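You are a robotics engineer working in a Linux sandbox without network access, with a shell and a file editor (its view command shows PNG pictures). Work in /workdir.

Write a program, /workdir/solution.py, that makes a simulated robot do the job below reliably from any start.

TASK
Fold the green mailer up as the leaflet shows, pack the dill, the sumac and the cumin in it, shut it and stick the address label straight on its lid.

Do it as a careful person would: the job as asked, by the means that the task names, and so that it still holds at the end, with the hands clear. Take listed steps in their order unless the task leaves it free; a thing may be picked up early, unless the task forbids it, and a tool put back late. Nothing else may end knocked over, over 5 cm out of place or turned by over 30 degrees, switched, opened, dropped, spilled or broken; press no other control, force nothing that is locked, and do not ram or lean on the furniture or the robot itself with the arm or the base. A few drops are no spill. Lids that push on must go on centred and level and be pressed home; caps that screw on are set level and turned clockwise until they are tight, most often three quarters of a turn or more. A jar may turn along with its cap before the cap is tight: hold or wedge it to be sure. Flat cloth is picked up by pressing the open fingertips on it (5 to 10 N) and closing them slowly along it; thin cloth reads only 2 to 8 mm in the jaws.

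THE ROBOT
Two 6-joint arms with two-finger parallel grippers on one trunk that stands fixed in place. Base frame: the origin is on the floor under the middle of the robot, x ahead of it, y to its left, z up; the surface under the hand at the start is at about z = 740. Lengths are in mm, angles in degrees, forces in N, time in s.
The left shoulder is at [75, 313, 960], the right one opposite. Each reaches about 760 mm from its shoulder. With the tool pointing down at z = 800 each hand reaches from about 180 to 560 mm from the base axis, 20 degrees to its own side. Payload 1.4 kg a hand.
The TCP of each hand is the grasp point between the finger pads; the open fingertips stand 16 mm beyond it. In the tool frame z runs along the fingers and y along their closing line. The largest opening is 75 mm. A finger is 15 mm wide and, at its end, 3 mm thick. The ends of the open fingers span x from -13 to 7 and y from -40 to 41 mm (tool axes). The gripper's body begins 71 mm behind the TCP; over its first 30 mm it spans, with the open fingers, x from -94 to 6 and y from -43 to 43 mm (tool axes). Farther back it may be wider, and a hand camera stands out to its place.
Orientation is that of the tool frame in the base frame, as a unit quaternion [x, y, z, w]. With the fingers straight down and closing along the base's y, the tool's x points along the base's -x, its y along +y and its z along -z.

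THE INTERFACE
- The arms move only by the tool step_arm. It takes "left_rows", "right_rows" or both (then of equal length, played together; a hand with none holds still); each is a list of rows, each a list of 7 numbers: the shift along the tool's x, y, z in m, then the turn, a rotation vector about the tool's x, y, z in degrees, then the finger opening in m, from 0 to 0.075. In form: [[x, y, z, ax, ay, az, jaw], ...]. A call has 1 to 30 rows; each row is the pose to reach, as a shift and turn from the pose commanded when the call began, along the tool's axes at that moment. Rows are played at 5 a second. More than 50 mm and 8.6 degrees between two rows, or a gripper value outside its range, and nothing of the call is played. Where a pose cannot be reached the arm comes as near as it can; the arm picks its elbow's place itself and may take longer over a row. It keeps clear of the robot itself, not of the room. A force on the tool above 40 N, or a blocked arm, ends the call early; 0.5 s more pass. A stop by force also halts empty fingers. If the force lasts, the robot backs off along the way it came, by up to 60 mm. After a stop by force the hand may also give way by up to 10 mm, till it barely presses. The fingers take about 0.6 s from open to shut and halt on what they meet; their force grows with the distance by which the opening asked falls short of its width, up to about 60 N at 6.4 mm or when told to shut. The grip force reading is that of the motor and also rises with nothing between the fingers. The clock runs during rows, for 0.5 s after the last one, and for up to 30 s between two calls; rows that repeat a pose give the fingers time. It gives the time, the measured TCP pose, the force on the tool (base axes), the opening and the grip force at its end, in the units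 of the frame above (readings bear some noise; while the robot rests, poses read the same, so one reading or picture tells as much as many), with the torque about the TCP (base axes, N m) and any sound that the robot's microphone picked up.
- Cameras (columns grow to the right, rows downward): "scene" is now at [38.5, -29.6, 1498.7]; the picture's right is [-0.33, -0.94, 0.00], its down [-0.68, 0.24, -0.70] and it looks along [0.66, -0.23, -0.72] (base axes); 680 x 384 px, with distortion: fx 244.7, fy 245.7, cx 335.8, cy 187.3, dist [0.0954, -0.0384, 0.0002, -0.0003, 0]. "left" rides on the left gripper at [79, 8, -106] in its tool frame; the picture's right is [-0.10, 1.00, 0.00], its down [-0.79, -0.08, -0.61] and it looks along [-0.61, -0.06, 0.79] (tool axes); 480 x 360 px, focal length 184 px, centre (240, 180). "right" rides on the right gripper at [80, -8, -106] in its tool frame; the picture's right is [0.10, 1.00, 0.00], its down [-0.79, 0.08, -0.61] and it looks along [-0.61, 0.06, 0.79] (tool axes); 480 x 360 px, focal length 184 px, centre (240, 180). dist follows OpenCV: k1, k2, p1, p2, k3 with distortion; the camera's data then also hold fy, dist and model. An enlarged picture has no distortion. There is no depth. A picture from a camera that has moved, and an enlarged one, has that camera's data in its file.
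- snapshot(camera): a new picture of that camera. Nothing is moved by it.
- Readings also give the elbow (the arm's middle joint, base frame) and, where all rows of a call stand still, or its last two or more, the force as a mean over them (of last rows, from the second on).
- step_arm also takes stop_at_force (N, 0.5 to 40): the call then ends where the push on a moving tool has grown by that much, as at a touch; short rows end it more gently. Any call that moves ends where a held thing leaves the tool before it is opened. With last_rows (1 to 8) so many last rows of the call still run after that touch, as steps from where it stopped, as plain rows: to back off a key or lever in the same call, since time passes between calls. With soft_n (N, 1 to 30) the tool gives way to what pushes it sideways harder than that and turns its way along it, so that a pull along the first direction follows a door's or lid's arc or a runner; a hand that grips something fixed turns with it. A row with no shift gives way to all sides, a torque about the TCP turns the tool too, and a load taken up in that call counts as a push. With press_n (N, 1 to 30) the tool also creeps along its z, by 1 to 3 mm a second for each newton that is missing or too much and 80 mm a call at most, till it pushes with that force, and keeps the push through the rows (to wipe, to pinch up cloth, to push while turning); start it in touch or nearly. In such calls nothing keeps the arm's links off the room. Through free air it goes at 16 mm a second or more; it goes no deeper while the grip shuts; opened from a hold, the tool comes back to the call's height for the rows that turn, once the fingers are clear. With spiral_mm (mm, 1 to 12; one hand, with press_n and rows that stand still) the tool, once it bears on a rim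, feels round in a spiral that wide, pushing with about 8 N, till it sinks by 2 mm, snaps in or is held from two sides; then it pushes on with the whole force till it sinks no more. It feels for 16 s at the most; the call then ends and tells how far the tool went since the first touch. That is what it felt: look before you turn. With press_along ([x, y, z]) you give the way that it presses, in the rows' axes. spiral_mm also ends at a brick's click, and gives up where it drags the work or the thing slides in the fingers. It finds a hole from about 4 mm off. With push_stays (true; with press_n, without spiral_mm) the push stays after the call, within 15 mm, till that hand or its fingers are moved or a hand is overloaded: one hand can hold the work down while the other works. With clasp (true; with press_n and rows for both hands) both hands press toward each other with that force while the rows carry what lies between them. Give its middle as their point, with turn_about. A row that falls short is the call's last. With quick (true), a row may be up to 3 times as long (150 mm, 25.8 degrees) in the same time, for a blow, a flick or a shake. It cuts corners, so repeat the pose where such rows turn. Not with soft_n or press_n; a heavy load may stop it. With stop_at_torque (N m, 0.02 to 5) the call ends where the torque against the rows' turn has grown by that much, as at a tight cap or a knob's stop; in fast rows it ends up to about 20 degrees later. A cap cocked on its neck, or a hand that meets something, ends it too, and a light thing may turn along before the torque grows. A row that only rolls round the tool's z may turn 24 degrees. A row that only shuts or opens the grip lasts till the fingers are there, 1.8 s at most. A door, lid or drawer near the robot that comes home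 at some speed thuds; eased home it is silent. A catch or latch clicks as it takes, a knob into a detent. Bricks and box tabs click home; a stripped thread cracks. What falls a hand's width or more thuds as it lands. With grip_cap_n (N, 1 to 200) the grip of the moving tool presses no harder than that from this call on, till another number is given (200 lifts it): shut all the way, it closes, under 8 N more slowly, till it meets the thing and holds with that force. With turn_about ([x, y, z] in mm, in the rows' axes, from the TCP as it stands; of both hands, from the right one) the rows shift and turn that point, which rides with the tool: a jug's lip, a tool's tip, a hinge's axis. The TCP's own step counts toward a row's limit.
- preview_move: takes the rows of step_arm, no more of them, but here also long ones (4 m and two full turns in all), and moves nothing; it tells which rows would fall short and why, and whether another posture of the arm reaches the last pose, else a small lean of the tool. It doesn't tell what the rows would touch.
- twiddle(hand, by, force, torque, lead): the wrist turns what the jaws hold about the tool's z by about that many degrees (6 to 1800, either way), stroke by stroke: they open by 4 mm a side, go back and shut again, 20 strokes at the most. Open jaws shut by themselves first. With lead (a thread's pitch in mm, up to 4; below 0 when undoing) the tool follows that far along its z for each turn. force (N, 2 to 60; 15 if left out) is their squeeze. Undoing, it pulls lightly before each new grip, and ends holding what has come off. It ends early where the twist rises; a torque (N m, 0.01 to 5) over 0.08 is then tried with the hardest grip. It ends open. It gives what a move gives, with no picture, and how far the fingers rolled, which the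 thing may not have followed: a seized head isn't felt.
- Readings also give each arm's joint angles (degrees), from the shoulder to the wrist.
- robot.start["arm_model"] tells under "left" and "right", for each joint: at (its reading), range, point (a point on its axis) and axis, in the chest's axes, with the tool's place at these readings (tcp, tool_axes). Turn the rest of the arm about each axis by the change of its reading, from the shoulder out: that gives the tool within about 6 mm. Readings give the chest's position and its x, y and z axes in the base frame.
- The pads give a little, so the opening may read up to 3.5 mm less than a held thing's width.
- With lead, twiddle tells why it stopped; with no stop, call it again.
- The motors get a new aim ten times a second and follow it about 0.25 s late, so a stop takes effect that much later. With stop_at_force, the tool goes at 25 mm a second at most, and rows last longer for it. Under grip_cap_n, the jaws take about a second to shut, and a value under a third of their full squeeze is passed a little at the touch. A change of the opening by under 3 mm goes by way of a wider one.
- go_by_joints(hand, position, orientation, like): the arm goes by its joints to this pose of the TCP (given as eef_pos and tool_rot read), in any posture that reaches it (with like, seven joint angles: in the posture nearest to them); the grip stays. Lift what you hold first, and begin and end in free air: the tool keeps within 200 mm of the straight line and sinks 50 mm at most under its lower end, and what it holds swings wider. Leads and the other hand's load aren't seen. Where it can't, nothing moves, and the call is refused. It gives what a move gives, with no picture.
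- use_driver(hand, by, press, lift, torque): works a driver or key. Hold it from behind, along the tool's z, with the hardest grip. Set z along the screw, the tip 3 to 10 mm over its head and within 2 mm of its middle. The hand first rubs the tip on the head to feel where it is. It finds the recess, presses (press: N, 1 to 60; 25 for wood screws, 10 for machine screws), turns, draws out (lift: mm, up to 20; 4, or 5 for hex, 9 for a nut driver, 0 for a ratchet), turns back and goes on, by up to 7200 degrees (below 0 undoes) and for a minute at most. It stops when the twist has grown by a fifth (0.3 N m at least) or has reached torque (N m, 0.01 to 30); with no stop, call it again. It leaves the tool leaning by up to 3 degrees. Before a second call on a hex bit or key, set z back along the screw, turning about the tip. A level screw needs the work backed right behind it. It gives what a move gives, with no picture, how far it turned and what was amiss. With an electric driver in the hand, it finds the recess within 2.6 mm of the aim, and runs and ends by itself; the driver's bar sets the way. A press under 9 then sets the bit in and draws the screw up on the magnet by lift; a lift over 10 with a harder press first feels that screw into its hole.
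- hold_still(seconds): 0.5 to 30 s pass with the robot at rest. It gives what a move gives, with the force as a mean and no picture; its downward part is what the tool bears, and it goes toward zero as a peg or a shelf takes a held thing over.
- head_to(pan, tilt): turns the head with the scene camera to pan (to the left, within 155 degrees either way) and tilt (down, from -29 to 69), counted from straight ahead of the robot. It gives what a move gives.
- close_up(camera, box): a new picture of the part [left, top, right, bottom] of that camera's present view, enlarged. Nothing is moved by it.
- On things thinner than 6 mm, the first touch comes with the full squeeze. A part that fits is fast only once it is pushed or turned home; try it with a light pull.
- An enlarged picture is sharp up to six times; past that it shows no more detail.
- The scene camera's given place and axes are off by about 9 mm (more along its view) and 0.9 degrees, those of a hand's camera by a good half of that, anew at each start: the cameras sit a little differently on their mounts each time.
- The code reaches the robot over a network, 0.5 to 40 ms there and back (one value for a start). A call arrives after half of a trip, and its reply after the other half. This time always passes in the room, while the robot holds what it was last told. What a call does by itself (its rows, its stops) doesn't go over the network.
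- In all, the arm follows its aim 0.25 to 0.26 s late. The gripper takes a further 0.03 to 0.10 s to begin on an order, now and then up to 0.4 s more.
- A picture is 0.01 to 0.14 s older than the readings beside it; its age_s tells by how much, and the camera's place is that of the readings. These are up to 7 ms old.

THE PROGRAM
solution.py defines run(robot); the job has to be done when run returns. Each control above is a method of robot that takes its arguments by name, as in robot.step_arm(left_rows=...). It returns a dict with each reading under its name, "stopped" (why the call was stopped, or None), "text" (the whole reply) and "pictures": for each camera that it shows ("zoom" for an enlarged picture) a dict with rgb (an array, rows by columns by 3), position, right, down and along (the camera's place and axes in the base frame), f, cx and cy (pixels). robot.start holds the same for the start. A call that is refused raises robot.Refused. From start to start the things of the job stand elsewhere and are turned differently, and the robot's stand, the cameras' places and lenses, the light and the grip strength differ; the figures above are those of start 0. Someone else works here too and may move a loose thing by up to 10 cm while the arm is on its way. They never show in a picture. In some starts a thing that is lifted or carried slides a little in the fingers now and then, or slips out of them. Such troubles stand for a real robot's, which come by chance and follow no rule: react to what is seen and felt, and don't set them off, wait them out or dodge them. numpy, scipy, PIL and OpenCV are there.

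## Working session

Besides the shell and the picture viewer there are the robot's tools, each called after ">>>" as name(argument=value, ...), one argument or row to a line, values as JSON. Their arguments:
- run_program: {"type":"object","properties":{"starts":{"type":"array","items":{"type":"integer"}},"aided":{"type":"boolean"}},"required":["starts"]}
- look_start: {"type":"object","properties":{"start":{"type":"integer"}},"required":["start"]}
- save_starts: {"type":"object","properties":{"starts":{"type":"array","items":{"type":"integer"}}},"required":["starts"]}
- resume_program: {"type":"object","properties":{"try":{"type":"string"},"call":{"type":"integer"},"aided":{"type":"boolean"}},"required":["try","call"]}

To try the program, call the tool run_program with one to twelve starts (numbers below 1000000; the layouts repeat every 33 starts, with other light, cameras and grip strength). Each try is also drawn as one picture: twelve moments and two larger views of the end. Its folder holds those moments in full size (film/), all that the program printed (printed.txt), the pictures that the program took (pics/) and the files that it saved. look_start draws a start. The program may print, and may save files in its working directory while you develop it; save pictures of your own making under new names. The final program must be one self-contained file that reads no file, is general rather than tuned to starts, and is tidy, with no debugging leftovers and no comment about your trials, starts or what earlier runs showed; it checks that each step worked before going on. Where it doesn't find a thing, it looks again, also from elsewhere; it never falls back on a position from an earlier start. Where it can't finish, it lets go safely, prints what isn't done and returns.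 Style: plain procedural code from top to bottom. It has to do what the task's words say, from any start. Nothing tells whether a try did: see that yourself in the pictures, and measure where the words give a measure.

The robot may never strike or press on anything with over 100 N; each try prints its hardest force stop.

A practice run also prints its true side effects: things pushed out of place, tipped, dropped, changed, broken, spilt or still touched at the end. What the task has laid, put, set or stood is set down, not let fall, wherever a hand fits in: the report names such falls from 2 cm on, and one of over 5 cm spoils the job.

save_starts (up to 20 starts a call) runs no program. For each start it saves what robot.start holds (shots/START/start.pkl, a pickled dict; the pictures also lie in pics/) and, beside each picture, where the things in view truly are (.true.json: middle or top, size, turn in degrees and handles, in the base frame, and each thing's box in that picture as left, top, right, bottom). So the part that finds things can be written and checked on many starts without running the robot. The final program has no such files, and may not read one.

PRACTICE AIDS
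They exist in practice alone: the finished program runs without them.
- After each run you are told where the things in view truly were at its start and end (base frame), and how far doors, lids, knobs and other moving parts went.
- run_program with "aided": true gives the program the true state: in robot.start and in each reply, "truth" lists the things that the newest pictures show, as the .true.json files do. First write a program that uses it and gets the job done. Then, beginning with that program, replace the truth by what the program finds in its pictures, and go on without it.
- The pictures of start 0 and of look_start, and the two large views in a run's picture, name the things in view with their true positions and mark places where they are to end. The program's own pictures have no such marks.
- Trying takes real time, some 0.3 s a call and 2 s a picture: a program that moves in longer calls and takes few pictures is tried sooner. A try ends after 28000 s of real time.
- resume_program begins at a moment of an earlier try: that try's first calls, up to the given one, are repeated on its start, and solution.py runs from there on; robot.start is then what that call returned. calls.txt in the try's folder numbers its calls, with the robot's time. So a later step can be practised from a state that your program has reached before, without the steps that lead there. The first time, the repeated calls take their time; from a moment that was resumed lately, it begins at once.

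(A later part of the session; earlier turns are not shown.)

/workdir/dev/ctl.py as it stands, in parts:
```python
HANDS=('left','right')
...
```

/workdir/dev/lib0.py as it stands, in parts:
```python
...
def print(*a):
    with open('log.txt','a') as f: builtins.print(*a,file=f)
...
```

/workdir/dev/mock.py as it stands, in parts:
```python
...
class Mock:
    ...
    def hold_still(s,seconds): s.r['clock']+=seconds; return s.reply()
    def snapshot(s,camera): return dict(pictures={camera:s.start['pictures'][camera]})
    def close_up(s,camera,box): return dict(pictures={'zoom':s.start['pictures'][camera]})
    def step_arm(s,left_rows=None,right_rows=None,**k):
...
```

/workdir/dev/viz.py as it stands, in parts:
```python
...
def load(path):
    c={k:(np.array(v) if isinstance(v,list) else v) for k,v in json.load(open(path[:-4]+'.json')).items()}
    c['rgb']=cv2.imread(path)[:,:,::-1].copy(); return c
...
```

```bash
mkdir -p /workdir/src; cd /workdir/src; cat > p1_arm.py <<'E'
"""Folds the green mailer, packs the three tins, shuts it and labels it.

Lengths are in mm, angles in degrees, forces in N. The box frame has its origin under the middle of
the mailer's base, X along the front wall to the robot's right, Y toward the lid and Z up.
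"""
import cv2
import numpy as np
from scipy.optimize import least_squares
from scipy.spatial.transform import Rotation

LEFT, RIGHT = HANDS = ("left", "right")
TABLE = 740.0
UP = np.array([0.0, 0.0, 1.0])
JOINTS = [0, 1, 3, 4, 5, 6]
TIP = 16.0
GIVE = np.array([0.16, 0.15, 0.12, 0.8, 3.0, 3.8])  # degrees a joint yields for each N m
STICK = np.array([0.1, 0.25, 0.14, 1.3, 0.6, 0.5])  # degrees a moving joint trails by friction
S = {}  # what is known of the robot and the things


class Trouble(Exception):
    """A step of the job did not work."""


# ---------------------------------------------------------------- geometry

def sin(a):
    return np.sin(np.radians(a))


def cos(a):
    return np.cos(np.radians(a))


def unit(v):
    return np.asarray(v, float) / np.linalg.norm(v)


def wrap(a):
    return (a + 180) % 360 - 180


def cross(a, b):
    return np.array([a[1] * b[2] - a[2] * b[1], a[2] * b[0] - a[0] * b[2], a[0] * b[1] - a[1] * b[0]])


def turn(x, y, z):
    """The rotation matrix of a rotation vector."""
    return cv2.Rodrigues(np.radians([x, y, z]))[0]


def turn_of(R):
    return np.degrees(Rotation.from_matrix(R).as_rotvec())


def frame(place):
    """Origin and axes of a thing that lies on the table at (x, y, yaw)."""
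    return np.array([place[0], place[1], TABLE]), turn(0, 0, place[2])


def to_world(P, place=None):
    o, R = frame(S["box"] if place is None else place)
    return o + np.asarray(P, float) @ R.T


def to_box(P, place=None):
    o, R = frame(S["box"] if place is None else place)
    return (np.asarray(P, float) - o) @ R


# ---------------------------------------------------------------- the arms

def arm_model(start, hand):
    m = start["arm_model"][hand]
    C, o = np.array(start["chest axes"], float).T, np.array(start["chest position"], float)
    axes = Rotation.from_matrix(C @ np.array(m["tool_axes"]).T).as_matrix()
    return dict(at=np.array(m["at"])[JOINTS], range=np.array(m["range"])[JOINTS],
                point=np.array(m["point"])[JOINTS] @ C.T + o,
                axis=np.array([unit(a) for a in np.array(m["axis"])[JOINTS]]) @ C.T,
                tcp=C @ np.array(m["tcp"]) + o, axes=axes)


def chain(hand, q):
    """TCP, tool axes, joint points and joint axes as the motors tell them."""
    m = S["model"][hand]
    R, t, points, axes = np.eye(3), np.zeros(3), [], []
    for p, a, angle in zip(m["point"], m["axis"], q - m["at"]):
        points.append(R @ p + t)
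        axes.append(R @ a)
        Q = turn(*(a * angle))
        t, R = t + R @ (p - Q @ p), R @ Q
    return R @ m["tcp"] + t, R @ m["axes"], np.array(points), np.array(axes)


def true_chain(hand, q, cal=None):
    """The same, corrected for joint offsets, sag and the place of the arm's foot."""
    cal = S["cal"][hand] if cal is None else cal
    p, R, points, axes = chain(hand, q)
    masses = np.array([(points[2] + points[3]) / 2, (points[3] + points[4]) / 2, points[5], p + R @ [-38, 0, -95]])
    weights = np.array([0.98, 0.47, 0.4, 0.7]) * 9.81e-3
    q = q + cal[:6]
    for k, usual in enumerate((4.8, 0.3, 0.0)):
        lever = weights[k:] @ (masses[k:] - points[k + 2])
        q[k + 2] += cal[18 + k] * (lever[0] * axes[k + 2][1] - lever[1] * axes[k + 2][0] - usual)
    p, R, points, axes = chain(hand, q)
    G, foot = turn(*cal[9:12]), points[0]
    return foot + G @ (p - foot) + cal[6:9], G @ R, (points - foot) @ G.T + foot + cal[6:9], axes @ G.T


def solve(hand, tip, R, q):
    """Joint angles that bring the point between the fingertips to tip, and what is left of the error."""
    low, high = S["model"][hand]["range"].T
    for _ in range(50):
        p, Q, points, axes = true_chain(hand, q)
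        p = p + TIP * Q[:, 2]
        error = np.r_[tip - p, 150 * np.radians(turn_of(R @ Q.T))]
        if np.linalg.norm(error) < 0.1:
            break
        J = np.vstack([np.cross(axes, p - points).T, 150 * axes.T])
        d = np.degrees(np.linalg.solve(J.T @ J + 25 * np.eye(6), J.T @ error))
        q = np.clip(q + d * min(1, 15 / (np.abs(d).max() + 1e-9)), low + 2, high - 2)
    return q, np.linalg.norm(error)


def joints(hand):
    return np.array(S["reply"][hand + "_joint angles"], float)[JOINTS]


def reading(hand):
    reply = S["reply"]
    return np.array(reply[hand + "_eef_pos"], float), Rotation.from_quat(reply[hand + "_tool_rot"]).as_matrix()


def where(hand):
    """The point between the fingertips and the tool axes, as they truly are."""
    q = joints(hand)
    p, R = true_chain(hand, q)[:2]
    return p + TIP * R[:, 2] + reading(hand)[0] - chain(hand, q)[0], R


def opening(hand):
    return S["reply"][hand + "_opening"]


def force(hand):
    return np.array(S["reply"][hand + "_wrist_force"], float)


def take_over(hand, jaw):
    """Goes on from the measured pose, as the robot does after a stop."""
    S["sent"][hand] = reading(hand)
    S["aim"][hand] = (*where(hand), jaw, np.zeros(3))
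    S["q"][hand] = joints(hand)
    S["lead"][hand] = np.zeros(6)


def grip_axes(camera, lean_x=0, lean_y=0):
    """Tool axes in the box frame: the camera's side lies at that azimuth, the hand's top leans toward X and Y."""
    x = np.array([cos(camera), sin(camera), 0])
    return turn(-lean_y, lean_x, 0) @ np.column_stack([x, cross(-UP, x), -UP])


def pose(P, Q, jaw, push=(0, 0, 0), place=None):
    """An aim for a hand, given in the box frame: fingertips at P, axes Q, and the force it is to exert."""
    o, R = frame(S["box"] if place is None else place)
    return o + R @ np.asarray(P, float), R @ Q, jaw, R @ np.asarray(push, float)


def changed(hand, shift=(0, 0, 0), jaw=None, push=None):
    """The hand's present aim, shifted along the box axes or with another opening or push."""
    tip, R, old_jaw, old_push = S["aim"][hand]
    B = frame(S["box"])[1]
    return (tip + B @ np.asarray(shift, float), R, old_jaw if jaw is None else jaw,
            old_push if push is None else B @ np.asarray(push, float))


def between(a, b, t):
    R = a[1] @ turn(*(turn_of(a[1].T @ b[1]) * t))
    return a[0] + (b[0] - a[0]) * t, R, a[2] + (b[2] - a[2]) * t, a[3] + (b[3] - a[3]) * t


def rows_needed(a, b, step):
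    angle = np.linalg.norm(turn_of(a[1].T @ b[1]))
    return int(np.ceil(max(0.5, np.linalg.norm(b[0] - a[0]) / step, angle / 6, np.linalg.norm(b[3] - a[3]) / 5)))


def command(hand, aim):
    """The pose to send so that the soft, sticky arm comes to this aim."""
    tip, R, _, push = aim
    q, miss = solve(hand, tip, R, S["q"][hand])
    note_miss(hand, tip, q, miss)
    _, _, points, axes = true_chain(hand, q)
    S["lead"][hand] = np.clip(S["lead"][hand] + np.clip(2 * (q - S["q"][hand]), -1.2, 1.2), -STICK, STICK)
    S["q"][hand] = q
    return chain(hand, q + S["lead"][hand] + GIVE * (np.cross(axes, tip - points) @ push) / 1000)[:2]


def move(step=35, **options):
    """Takes the hands through lists of aims (left=, right=) together. Tells whether they got to the end."""
    paths = {hand: options.pop(hand) for hand in HANDS if hand in options}
    now = {hand: S["aim"][hand] for hand in paths}
    rows = []
    for k in range(max(len(path) for path in paths.values())):
        goal = {hand: path[min(k, len(path) - 1)] for hand, path in paths.items()}
        n = max(rows_needed(now[hand], goal[hand], step) for hand in paths)
        rows += [{hand: between(now[hand], goal[hand], (i + 1) / n) for hand in paths} for i in range(n)]
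        now = goal
    sent, plan = dict(S["sent"]), []
    for row in rows:
        goal = {hand: command(hand, aim) for hand, aim in row.items()}
        gaps = [max(np.linalg.norm(p - sent[hand][0]) / 49, np.linalg.norm(turn_of(sent[hand][1].T @ R)) / 8.5)
                for hand, (p, R) in goal.items()]
        n = int(max(gaps)) + 1
        plan += [{hand: between((*sent[hand], row[hand][2], 0), (*goal[hand], row[hand][2], 0), (i + 1) / n)
                  for hand in paths} for i in range(n)]
        sent.update(goal)
    for first in range(0, len(plan), 30):
        part, call = plan[first:first + 30], {}
        for hand in paths:
            p0, R0 = S["sent"][hand]
            call[hand + "_rows"] = [[*(R0.T @ (p - p0) / 1000), *turn_of(R0.T @ R), float(np.clip(jaw, 0, 75)) / 1000]
                                    for p, R, jaw, _ in (row[hand] for row in part)]
            S["sent"][hand] = part[-1][hand][:2]
        reply = S["reply"] = S["robot"].step_arm(**call, **options)
        note_reply(reply)
        if reply["stopped"] or "out of reach" in reply["text"]:
            for hand in paths:
                take_over(hand, part[-1][hand][2])
            return False
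    S["aim"].update(now)
    return True


def wait(seconds):
    S["reply"] = S["robot"].hold_still(seconds=seconds)
E
cat > p2_see.py <<'E'


# ---------------------------------------------------------------- cameras

def project(cam, P):
    d = np.asarray(P, float) - cam["position"]
    depth = np.maximum(d @ cam["along"], 1.0)
    a, b = d @ cam["right"] / depth, d @ cam["down"] / depth
    if "dist" in cam:
        k1, k2, p1, p2, k3 = cam["dist"]
        r = np.minimum(a * a + b * b, 2.5)
        g = 1 + k1 * r + k2 * r ** 2 + k3 * r ** 3
        a, b = a * g + 2 * p1 * a * b + p2 * (r + 2 * a * a), b * g + p1 * (r + 2 * b * b) + 2 * p2 * a * b
    return np.stack([cam["cx"] + cam["f"] * a, cam["cy"] + cam.get("fy", cam["f"]) * b], -1)


def sample(image, uv):
    uv = (uv - 0.5).astype(np.float32)
    return cv2.remap(image, uv[..., 0], uv[..., 1], cv2.INTER_LINEAR, borderMode=cv2.BORDER_CONSTANT)


def axes_of(cam):
    return np.column_stack([cam["right"], cam["down"], cam["along"]])


def placed(cam, position, axes):
    return dict(cam, position=position, right=axes[:, 0], down=axes[:, 1], along=axes[:, 2])


def shifted(cam, x):
    return placed(cam, cam["position"] + x[:3], turn(*x[3:]) @ axes_of(cam))


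def scene_view():
    S["wide"] = S["robot"].snapshot(camera="scene")["pictures"]["scene"]
    return shifted(S["wide"], S["head"])


def scene_zoom(P, radius):
    """An enlarged picture from the head of what lies within radius of the point P."""
    cam = shifted(S["wide"], S["head"])
    height, width = cam["rgb"].shape[:2]
    u, v = project(cam, P)
    down = min(height / 2, radius * cam["f"] / np.linalg.norm(P - cam["position"]))
    across = down * width / height
    u, v = np.clip(u, across, width - across), np.clip(v, down, height - down)
    reply = S["robot"].close_up(camera="scene", box=[int(u - across), int(v - down), int(u + across), int(v + down)])
    note_picture(reply)
    return shifted(reply["pictures"]["zoom"], S["head"])


def hand_view(hand):
    cam = S["robot"].snapshot(camera=hand)["pictures"][hand]
    return on_hand(hand, cam, joints(hand)), cam


def on_hand(hand, cam, q, cal=None):
    """The hand's camera where the calibration puts it."""
    cal = S["cal"][hand] if cal is None else cal
    p, R = true_chain(hand, q, cal)[:2]
    offset, axes = S["mount"][hand]
    return placed(cam, p + R @ (offset + cal[12:15]), R @ turn(*cal[15:18]) @ axes)


def from_above(cam, z, scale):
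    """The picture laid flat at height z: rows run along x and columns along y, from (100, -700) on."""
    x, y = np.meshgrid(np.arange(100, 900, scale), np.arange(-700, 700, scale), indexing="ij")
    return sample(cam["rgb"], project(cam, np.stack([x, y, np.full_like(x, z)], -1).astype(float))).astype(np.float32)


def greenness(rgb):
    return (rgb[..., 1] - rgb[..., 0]) / (rgb[..., 1] + rgb[..., 0] + 10)


# ---------------------------------------------------------------- the flat blank

CARD = 2.8
HALF_OUTLINE = [
    [(0, -87.5), (5.5, -89), (9.5, -93), (11, -98.5), (89.5, -98.5), (89.5, -96.5), (106, -96), (131, -81),
     (131, -52.5), (127.5, -49)],
    [(131, -47.7), (145.7, -47.7), (145.7, -43.5), (202.5, -40.5), (202.5, -12)],
    [(202.5, 12), (202.5, 40.5), (145.7, 43.5), (145.7, 47.7), (131, 47.7)],
    [(127.5, 49), (131, 52.5), (131, 81.5), (106, 96.5), (96, 96.7)],
    [(94, 104.5), (100, 108), (112, 119), (125, 139), (125, 166), (82.5, 181), (82.5, 188)],
    [(77, 189), (77, 213), (75.3, 221.5), (70.7, 228.3), (64, 232.8), (56, 234.5), (0, 234.5)]]


def blank_polygon():
    half = np.array([p for part in HALF_OUTLINE for p in part], float)
    both = np.vstack([half, half[::-1] * [-1, 1]])
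    return np.c_[both, np.zeros(len(both))]


def blank_outline():
    """Points along the blank's rim and their outward normals."""
    points, normals = [], []
    for part in HALF_OUTLINE:
        for a, b in zip(np.array(part[:-1], float), np.array(part[1:], float)):
            count, d = int(np.linalg.norm(b - a) / 5), unit(b - a)
            for k in range(count):
                x, y = a + (b - a) * (k + 0.5) / count
                points += [(x, y, 0), (-x, y, 0)]
                normals += [(d[1], -d[0], 0), (-d[1], -d[0], 0)]
    return np.array(points), np.array(normals)


def find_rim(cam, place, reach):
    """Looks for the blank's rim within reach pixels of where it is expected.

    Gives the rim points (box frame) that were found, their pixels and the rim's normals in the picture.
    """
    P, N = blank_outline()
    P[:, 2] = np.where(((to_box(cam["position"], place) - P) * N).sum(1) > 0, 0, CARD)
    height, width = cam["rgb"].shape[:2]
    uv = project(cam, to_world(P, place))
    along = project(cam, to_world(P + np.cross(UP, N), place)) - uv
    normal = along[:, ::-1] * [1, -1] / (np.linalg.norm(along, axis=1)[:, None] + 1e-9)
    normal *= np.sign(((project(cam, to_world(P + N, place)) - uv) * normal).sum(1))[:, None]
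    s = np.arange(-reach - 5, reach + 5.1, 0.5)
    profile = sample(cam["rgb"].astype(np.float32), uv[:, None] + s[None, :, None] * normal[:, None])
    red, green = profile[..., 0], greenness(profile)
    lit = profile[..., 1] > 45
    if lit.sum() < 200:
        return P[:0], uv[:0], normal[:0]
    table, card = np.percentile(green[lit], [15, 85])
    k = np.arange(10, len(s) - 10)
    fits = (np.maximum(green[:, k - 6], green[:, k - 10]) > table + 0.55 * (card - table))
    fits &= (green[:, k + 5] < table + 0.3 * (card - table)) & (red[:, k + 5] > 1.3 * red[:, k - 6])
    score = (red[:, k + 2] - red[:, k - 2]) * fits
    best, i = (score * (1 - 0.5 * np.abs(s[k]) / (reach + 1))).argmax(1), np.arange(len(P))
    near = k[best][:, None] + np.arange(-3, 4)
    weight = np.maximum(red[i[:, None], near + 1] - red[i[:, None], near - 1], 0) ** 2 + 1e-6
    found = uv + ((weight * s[near]).sum(1) / weight.sum(1))[:, None] * normal
    ok = (score[i, best] > 8) & (found > 6).all(1) & (found < [width - 6, height - 6]).all(1)
    ok &= (to_world(P, place) - cam["position"]) @ cam["along"] > 30
    return P[ok], found[ok], normal[ok]


def fit_camera(cam, place, reaches):
    """The camera's shift and turn that lay the blank's rim on the picture, and how many points agree."""
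    x, agree = np.zeros(6), 0
    for reach in reaches:
        P, found, normal = find_rim(shifted(cam, x), place, reach)
        if len(P) < 20:
            return x, 0

        def misfit(x):
            return ((project(shifted(cam, x), to_world(P, place)) - found) * normal).sum(1)

        prior = np.array([0.03, 0.03, 0.03, 0.1, 0.1, 0.1]) * reach / 25
        x = least_squares(lambda x: np.r_[misfit(x), x * prior], x, loss="cauchy", f_scale=max(0.4, reach / 6)).x
        agree = (np.abs(misfit(x)) < 1).sum()
    return x, agree


def fit_blank(cam, place, reaches):
    """The place of the flat blank near a guess, and how many rim points agree."""
    place, agree = np.array(place, float), 0
    for reach in reaches:
        P, found, normal = find_rim(cam, place, reach)
        if len(P) < 20:
            return place, 0

        def misfit(x):
            return ((project(cam, to_world(P, x)) - found) * normal).sum(1)

        place = least_squares(misfit, place, loss="cauchy", f_scale=max(0.4, reach / 6)).x
        agree = (np.abs(misfit(place)) < 1).sum()
    return place, agree


def search_blank(cam):
    """The rough place of the flat blank anywhere on the table, and the share of it that looks green."""
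    top = from_above(cam, TABLE, 4)
    green = greenness(top)
    table = np.median(green[top[..., 1] > 60])
    mask = ((green > table + 0.16) & (top[..., 1] > 30)).astype(np.float32)
    mask = cv2.copyMakeBorder(mask, 65, 65, 65, 65, cv2.BORDER_CONSTANT)
    best = (-1, None)
    for yaw in range(-180, 180, 4):
        shape = np.zeros((131, 131), np.float32)
        corners = (blank_polygon() @ turn(0, 0, yaw).T)[:, 1::-1] / 4 + 65
        cv2.fillPoly(shape, [np.round(corners * 16).astype(np.int32)], 1, shift=4)
        weights = (2 * shape - cv2.dilate(shape, np.ones((9, 9)))) / shape.sum()
        _, share, _, (column, row) = cv2.minMaxLoc(cv2.matchTemplate(mask, weights, cv2.TM_CCORR))
        if share > best[0]:
            best = share, np.array([100 + 4.0 * row, -700 + 4.0 * column, yaw])
    return best[1], best[0]


def find_table_edge(cam, near):
    """The table's front edge as x = a + b y, from the step in brightness on the robot's side of the place near."""
    x, y = np.meshgrid(np.arange(150, near[0] - 40, 1.0), np.arange(-280, 281, 10.0) + near[1])
    rgb = sample(cam["rgb"].astype(np.float32), project(cam, np.stack([x, y, np.full_like(x, TABLE)], -1)))
    bright = np.log(cv2.blur(rgb[..., 0], (3, 1)) + 10)
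    rise = np.clip(bright[:, 6:] - bright[:, :-6], 0, 0.5) * (bright[:, 6:] > np.percentile(bright[:, -30:], 60) - 0.5)
    best = (-1, None)
    for slope in np.arange(-0.3, 0.301, 0.004):
        columns = np.arange(rise.shape[1]) + np.round(slope * (y[:, :1] - near[1])).astype(int)
        inside = (columns >= 0) & (columns < rise.shape[1])
        score = (np.take_along_axis(rise, np.clip(columns, 0, rise.shape[1] - 1), 1) * inside).mean(0)
        score = np.convolve(score, [0.2] * 5, "same")
        if score.max() > best[0]:
            best = score.max(), np.array([153 + score.argmax() - slope * near[1], slope])
    return best[1], best[0]


# ---------------------------------------------------------------- calibration of an arm

def fingertips(hand, shots):
    """The pixels of the two open fingertips in the hand's camera."""
    image = np.percentile([cam["rgb"][..., 1] for cam, _, _ in shots], 75, axis=0).astype(np.float32)
    cam, tips = placed(shots[0][0], *S["mount"][hand]), []
    for y in (-38.5, 38.5):
        guess = project(cam, [5, y, TIP])
        along = unit(guess - project(cam, [0, y, 0]))
        across = np.array([-along[1], along[0]])
        s, t = np.meshgrid(np.arange(-30, 22, 0.25), np.arange(-24, 24, 0.25), indexing="ij")
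        patch = sample(image, guess + s[..., None] * along + t[..., None] * across)
        dark = patch < (np.percentile(patch[:40], 15) + np.percentile(patch[-60:], 30)) / 2
        labels = cv2.connectedComponents(dark.astype(np.uint8))[1]
        finger = labels == np.bincount(labels[:8][dark[:8]], minlength=2).argmax()
        end = np.nonzero(finger.sum(1) >= 8)[0].max()
        tips.append(guess + s[end, 0] * along + t[0][finger[end - 4]].mean() * across)
    return np.array(tips)


def fit_arm(hand, shots, tips=None):
    """Fits the arm's calibration to where the blank shows its camera to have been. Gives each shot's misfit."""
    spread = np.r_[[3] * 6, 12, 12, 4, [1] * 3, [4] * 3, [0.5] * 3, [0.4] * 3]
    usual = np.r_[np.zeros(18), 0.4, 0, 0]
    offset, axes = S["mount"][hand]

    def misfits(cal):
        out = []
        for cam, q, seen in shots:
            guess = on_hand(hand, cam, q, cal)
            spin = turn_of(axes_of(seen) @ axes_of(guess).T)
            slip = seen["position"] + 150 * seen["along"] - guess["position"] - 150 * guess["along"]
            out.append(np.r_[slip, 4 * spin])
        return np.array(out)

    def residuals(cal):
        out = np.r_[(misfits(cal) * weights[:, None]).ravel(), 0.7 * (cal - usual) / spread]
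        if tips is None:
            return out
        cam = placed(shots[0][0], offset + cal[12:15], turn(*cal[15:18]) @ axes)
        return np.r_[out, 3 * (project(cam, [[5.8, -38.5, 15.3], [5.8, 38.5, 15.3]]) - tips).ravel()]

    cal, weights = S["cal"][hand], np.ones(len(shots))
    for _ in range(2 if tips is None else 5):
        r = residuals(cal)
        J = np.array([(residuals(cal + 0.01 * e) - r) / 0.01 for e in np.eye(len(cal))]).T
        cal = cal - np.linalg.lstsq(J, r, rcond=None)[0]
        weights = 1 / np.sqrt(1 + (misfits(cal) ** 2).sum(1) / 9)
    S["cal"][hand] = cal
    return np.linalg.norm(misfits(cal), axis=1)
E
cat > /tmp/t.py <<'E'
exec(open('/workdir/src/p1_arm.py').read()); exec(open('/workdir/src/p2_see.py').read())
import pickle,json,time
np.set_printoptions(precision=1,suppress=True)
for s in range(33):
    st=pickle.load(open(f'/workdir/shots/{s}/start.pkl','rb')); c=st['pictures']['scene']
    t=[x for x in json.load(open(f'/workdir/shots/{s}/pics/000_scene.true.json'))['things'] if x['name']=='green mailer']
    t0=time.time(); pl,sh=search_blank(c); p2,n=fit_blank(c,pl,(6,3,2)); e,sc=find_table_edge(c,p2)
    print(s,'%.2f'%sh,n,t and (p2-[*t[0]['centre'][:2],t[0]['yaw']]),'edge %.0f %.1fdeg %.2f gap %.0f'%(e[0]+e[1]*p2[1],np.degrees(e[1]),sc,p2[0]-e[0]-e[1]*p2[1]),'%.1f'%(time.time()-t0))
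E
python3 /tmp/t.py
```

```text
0 0.72 121 [10.6 14.4 -0.4] edge 326 -0.5deg 0.34 gap 157 0.3
1 0.91 241 [ 1.5 -6.2 -0.7] edge 260 0.5deg 0.35 gap 156 0.3
2 0.88 163 [-13.5  -1.    0.3] edge 306 0.0deg 0.45 gap 132 0.3
3 0.70 176 [-16.2  -7.2   0.4] edge 200 0.0deg 0.44 gap 120 0.2
4 0.60 141 [-5.2 17.2  0.8] edge 255 -0.9deg 0.38 gap 146 0.2
5 0.95 147 [ 6.8 13.   0.1] edge 322 0.0deg 0.41 gap 142 0.2
6 0.66 134 [-1.   9.5  0.5] edge 214 -0.7deg 0.48 gap 157 0.2
7 0.94 151 [  3.7 -11.8  -0.3] edge 268 0.0deg 0.43 gap 138 0.2
8 0.50 175 [ 7.8  3.9 -0.5] edge 274 0.2deg 0.40 gap 124 0.2
9 0.65 171 [-3.   2.1  0.1] edge 352 0.0deg 0.44 gap 129 0.2
10 0.65 157 [-0.2  9.5 -0.1] edge 268 0.0deg 0.33 gap 147 0.2
11 0.52 136 [ -7.3 -19.3   0.3] edge 310 -0.2deg 0.34 gap 146 0.2
12 0.92 239 [ 0.4  7.7 -0.1] edge 317 0.0deg 0.36 gap 146 0.2
13 0.36 146 [ 6.1 -0.1 -0.1] edge 361 0.0deg 0.39 gap 122 0.2
14 0.83 191 [ 7.6 14.4  0.2] edge 325 0.2deg 0.35 gap 147 0.2
15 0.44 125 [ 2.3 -2.2  0. ] edge 357 -0.2deg 0.29 gap 127 0.2
16 0.74 127 [ 4.6  1.1 -0.6] edge 265 -0.2deg 0.40 gap 159 0.2
17 0.85 184 [11.6  2.1  0.4] edge 269 -0.7deg 0.43 gap 135 0.2
18 0.93 111 [11.4  7.3  0.4] edge 328 0.0deg 0.35 gap 153 0.2
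19 0.51 135 [ -0.3 -13.1   0.3] edge 215 -0.5deg 0.45 gap 150 0.2
20 0.65 121 [-1.4 12.6 -0.2] edge 309 0.0deg 0.28 gap 159 0.2
21 0.84 210 [-1.1 -6.2  0.3] edge 216 0.0deg 0.46 gap 148 0.2
22 0.90 137 [ 7.9 -0.3 -0.6] edge 224 0.0deg 0.47 gap 133 0.2
23 0.89 240 [-14.    1.9   0.1] edge 303 0.0deg 0.32 gap 139 0.2
24 0.60 166 [-11.7  -2.7  -0.4] edge 205 0.7deg 0.44 gap 134 0.2
25 0.65 136 [ -7.9 -10.3  -1.4] edge 308 0.7deg 0.29 gap 138 0.2
26 0.94 152 [ 13.1 -12.8   0.8] edge 327 -0.7deg 0.39 gap 153 0.2
27 0.95 164 [ 7.9 -2.7 -0.6] edge 272 0.7deg 0.46 gap 148 0.2
28 0.95 96 [-6.7  7.2 -0.9] edge 308 0.5deg 0.45 gap 144 0.2
29 0.85 195 [-5.3 -1.9  0.6] edge 351 -0.2deg 0.37 gap 133 0.2
30 0.93 242 [-12.9   8.6   0.2] edge 205 0.0deg 0.45 gap 149 0.2
31 0.59 156 [-2.5 -7.6 -0. ] edge 314 0.5deg 0.26 gap 155 0.2
32 0.92 241 [-14.7  -6.9   0.8] edge 302 -0.5deg 0.43 gap 128 0.2
```

```bash
cd /workdir; ls; ls src dev; wc -l src/* dev/*.py; cat src/p1_arm.py
```

```text
__pycache__
dev
pics
runs
shots
solution.py
src
start0
dev:
a1.py
a2.py
a3.py
a4.py
b.sh
cal.py
calc.py
ctl.py
ctl2.py
e1.py
e10.py
e11.py
e12.py
e13.py
e2.py
e3.py
e4.py
e5.py
e6.py
e7.py
e8.py
e9.py
fit0.py
geo.py
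kin.py
last.sh
lib0.py
mock.py
mont.py
off.py
t1.py
viz.py

src:
p1_arm.py
p2_see.py
  235 src/p1_arm.py
  257 src/p2_see.py
   12 dev/a1.py
   41 dev/a2.py
   42 dev/a3.py
   10 dev/a4.py
   54 dev/cal.py
    2 dev/calc.py
  122 dev/ctl.py
   42 dev/ctl2.py
   25 dev/e1.py
   31 dev/e10.py
   32 dev/e11.py
   32 dev/e12.py
   22 dev/e13.py
   24 dev/e2.py
   35 dev/e3.py
   20 dev/e4.py
   19 dev/e5.py
   22 dev/e6.py
   21 dev/e7.py
   21 dev/e8.py
   29 dev/e9.py
   50 dev/fit0.py
   98 dev/geo.py
   24 dev/kin.py
   91 dev/lib0.py
   54 dev/mock.py
   14 dev/mont.py
   17 dev/off.py
   15 dev/t1.py
   22 dev/viz.py
 1535 total
"""Folds the green mailer, packs the three tins, shuts it and labels it.

Lengths are in mm, angles in degrees, forces in N. The box frame has its origin under the middle of
the mailer's base, X along the front wall to the robot's right, Y toward the lid and Z up.
"""
import cv2
import numpy as np
from scipy.optimize import least_squares
from scipy.spatial.transform import Rotation

LEFT, RIGHT = HANDS = ("left", "right")
TABLE = 740.0
UP = np.array([0.0, 0.0, 1.0])
JOINTS = [0, 1, 3, 4, 5, 6]
TIP = 16.0
GIVE = np.array([0.16, 0.15, 0.12, 0.8, 3.0, 3.8])  # degrees a joint yields for each N m
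STICK = np.array([0.1, 0.25, 0.14, 1.3, 0.6, 0.5])  # degrees a moving joint trails by friction
S = {}  # what is known of the robot and the things


class Trouble(Exception):
    """A step of the job did not work."""


# ---------------------------------------------------------------- geometry

def sin(a):
    return np.sin(np.radians(a))


def cos(a):
    return np.cos(np.radians(a))


def unit(v):
    return np.asarray(v, float) / np.linalg.norm(v)


def wrap(a):
    return (a + 180) % 360 - 180


def cross(a, b):
    return np.array([a[1] * b[2] - a[2] * b[1], a[2] * b[0] - a[0] * b[2], a[0] * b[1] - a[1] * b[0]])


def turn(x, y, z):
    """The rotation matrix of a rotation vector."""
    return cv2.Rodrigues(np.radians([x, y, z]))[0]


def turn_of(R):
    return np.degrees(Rotation.from_matrix(R).as_rotvec())


def frame(place):
    """Origin and axes of a thing that lies on the table at (x, y, yaw)."""
    return np.array([place[0], place[1], TABLE]), turn(0, 0, place[2])


def to_world(P, place=None):
    o, R = frame(S["box"] if place is None else place)
    return o + np.asarray(P, float) @ R.T


def to_box(P, place=None):
    o, R = frame(S["box"] if place is None else place)
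    return (np.asarray(P, float) - o) @ R


# ---------------------------------------------------------------- the arms

def arm_model(start, hand):
    m = start["arm_model"][hand]
    C, o = np.array(start["chest axes"], float).T, np.array(start["chest position"], float)
    axes = Rotation.from_matrix(C @ np.array(m["tool_axes"]).T).as_matrix()
    return dict(at=np.array(m["at"])[JOINTS], range=np.array(m["range"])[JOINTS],
                point=np.array(m["point"])[JOINTS] @ C.T + o,
                axis=np.array([unit(a) for a in np.array(m["axis"])[JOINTS]]) @ C.T,
                tcp=C @ np.array(m["tcp"]) + o, axes=axes)


def chain(hand, q):
    """TCP, tool axes, joint points and joint axes as the motors tell them."""
    m = S["model"][hand]
    R, t, points, axes = np.eye(3), np.zeros(3), [], []
    for p, a, angle in zip(m["point"], m["axis"], q - m["at"]):
        points.append(R @ p + t)
        axes.append(R @ a)
        Q = turn(*(a * angle))
        t, R = t + R @ (p - Q @ p), R @ Q
    return R @ m["tcp"] + t, R @ m["axes"], np.array(points), np.array(axes)


def true_chain(hand, q, cal=None):
    """The same, corrected for joint offsets, sag and the place of the arm's foot."""
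    cal = S["cal"][hand] if cal is None else cal
    p, R, points, axes = chain(hand, q)
    masses = np.array([(points[2] + points[3]) / 2, (points[3] + points[4]) / 2, points[5], p + R @ [-38, 0, -95]])
    weights = np.array([0.98, 0.47, 0.4, 0.7]) * 9.81e-3
    q = q + cal[:6]
    for k, usual in enumerate((4.8, 0.3, 0.0)):
        lever = weights[k:] @ (masses[k:] - points[k + 2])
        q[k + 2] += cal[18 + k] * (lever[0] * axes[k + 2][1] - lever[1] * axes[k + 2][0] - usual)
    p, R, points, axes = chain(hand, q)
    G, foot = turn(*cal[9:12]), points[0]
    return foot + G @ (p - foot) + cal[6:9], G @ R, (points - foot) @ G.T + foot + cal[6:9], axes @ G.T


def solve(hand, tip, R, q):
    """Joint angles that bring the point between the fingertips to tip, and what is left of the error."""
    low, high = S["model"][hand]["range"].T
    for _ in range(50):
        p, Q, points, axes = true_chain(hand, q)
        p = p + TIP * Q[:, 2]
        error = np.r_[tip - p, 150 * np.radians(turn_of(R @ Q.T))]
        if np.linalg.norm(error) < 0.1:
            break
        J = np.vstack([np.cross(axes, p - points).T, 150 * axes.T])
        d = np.degrees(np.linalg.solve(J.T @ J + 25 * np.eye(6), J.T @ error))
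        q = np.clip(q + d * min(1, 15 / (np.abs(d).max() + 1e-9)), low + 2, high - 2)
    return q, np.linalg.norm(error)


def joints(hand):
    return np.array(S["reply"][hand + "_joint angles"], float)[JOINTS]


def reading(hand):
    reply = S["reply"]
    return np.array(reply[hand + "_eef_pos"], float), Rotation.from_quat(reply[hand + "_tool_rot"]).as_matrix()


def where(hand):
    """The point between the fingertips and the tool axes, as they truly are."""
    q = joints(hand)
    p, R = true_chain(hand, q)[:2]
    return p + TIP * R[:, 2] + reading(hand)[0] - chain(hand, q)[0], R


def opening(hand):
    return S["reply"][hand + "_opening"]


def force(hand):
    return np.array(S["reply"][hand + "_wrist_force"], float)


def take_over(hand, jaw):
    """Goes on from the measured pose, as the robot does after a stop."""
    S["sent"][hand] = reading(hand)
    S["aim"][hand] = (*where(hand), jaw, np.zeros(3))
    S["q"][hand] = joints(hand)
    S["lead"][hand] = np.zeros(6)


def grip_axes(camera, lean_x=0, lean_y=0):
    """Tool axes in the box frame: the camera's side lies at that azimuth, the hand's top leans toward X and Y."""
    x = np.array([cos(camera), sin(camera), 0])
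    return turn(-lean_y, lean_x, 0) @ np.column_stack([x, cross(-UP, x), -UP])


def pose(P, Q, jaw, push=(0, 0, 0), place=None):
    """An aim for a hand, given in the box frame: fingertips at P, axes Q, and the force it is to exert."""
    o, R = frame(S["box"] if place is None else place)
    return o + R @ np.asarray(P, float), R @ Q, jaw, R @ np.asarray(push, float)


def changed(hand, shift=(0, 0, 0), jaw=None, push=None):
    """The hand's present aim, shifted along the box axes or with another opening or push."""
    tip, R, old_jaw, old_push = S["aim"][hand]
    B = frame(S["box"])[1]
    return (tip + B @ np.asarray(shift, float), R, old_jaw if jaw is None else jaw,
            old_push if push is None else B @ np.asarray(push, float))


def between(a, b, t):
    R = a[1] @ turn(*(turn_of(a[1].T @ b[1]) * t))
    return a[0] + (b[0] - a[0]) * t, R, a[2] + (b[2] - a[2]) * t, a[3] + (b[3] - a[3]) * t


def rows_needed(a, b, step):
    angle = np.linalg.norm(turn_of(a[1].T @ b[1]))
    return int(np.ceil(max(0.5, np.linalg.norm(b[0] - a[0]) / step, angle / 6, np.linalg.norm(b[3] - a[3]) / 5)))


def command(hand, aim):
    """The pose to send so that the soft, sticky arm comes to this aim."""
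    tip, R, _, push = aim
    q, miss = solve(hand, tip, R, S["q"][hand])
    note_miss(hand, tip, q, miss)
    _, _, points, axes = true_chain(hand, q)
    S["lead"][hand] = np.clip(S["lead"][hand] + np.clip(2 * (q - S["q"][hand]), -1.2, 1.2), -STICK, STICK)
    S["q"][hand] = q
    return chain(hand, q + S["lead"][hand] + GIVE * (np.cross(axes, tip - points) @ push) / 1000)[:2]


def move(step=35, **options):
    """Takes the hands through lists of aims (left=, right=) together. Tells whether they got to the end."""
    paths = {hand: options.pop(hand) for hand in HANDS if hand in options}
    now = {hand: S["aim"][hand] for hand in paths}
    rows = []
    for k in range(max(len(path) for path in paths.values())):
        goal = {hand: path[min(k, len(path) - 1)] for hand, path in paths.items()}
        n = max(rows_needed(now[hand], goal[hand], step) for hand in paths)
        rows += [{hand: between(now[hand], goal[hand], (i + 1) / n) for hand in paths} for i in range(n)]
        now = goal
    sent, plan = dict(S["sent"]), []
    for row in rows:
        goal = {hand: command(hand, aim) for hand, aim in row.items()}
        gaps = [max(np.linalg.norm(p - sent[hand][0]) / 49, np.linalg.norm(turn_of(sent[hand][1].T @ R)) / 8.5)
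                for hand, (p, R) in goal.items()]
        n = int(max(gaps)) + 1
        plan += [{hand: between((*sent[hand], row[hand][2], 0), (*goal[hand], row[hand][2], 0), (i + 1) / n)
                  for hand in paths} for i in range(n)]
        sent.update(goal)
    for first in range(0, len(plan), 30):
        part, call = plan[first:first + 30], {}
        for hand in paths:
            p0, R0 = S["sent"][hand]
            call[hand + "_rows"] = [[*(R0.T @ (p - p0) / 1000), *turn_of(R0.T @ R), float(np.clip(jaw, 0, 75)) / 1000]
                                    for p, R, jaw, _ in (row[hand] for row in part)]
            S["sent"][hand] = part[-1][hand][:2]
        reply = S["reply"] = S["robot"].step_arm(**call, **options)
        note_reply(reply)
        if reply["stopped"] or "out of reach" in reply["text"]:
            for hand in paths:
                take_over(hand, part[-1][hand][2])
            return False
    S["aim"].update(now)
    return True


def wait(seconds):
    S["reply"] = S["robot"].hold_still(seconds=seconds)
```

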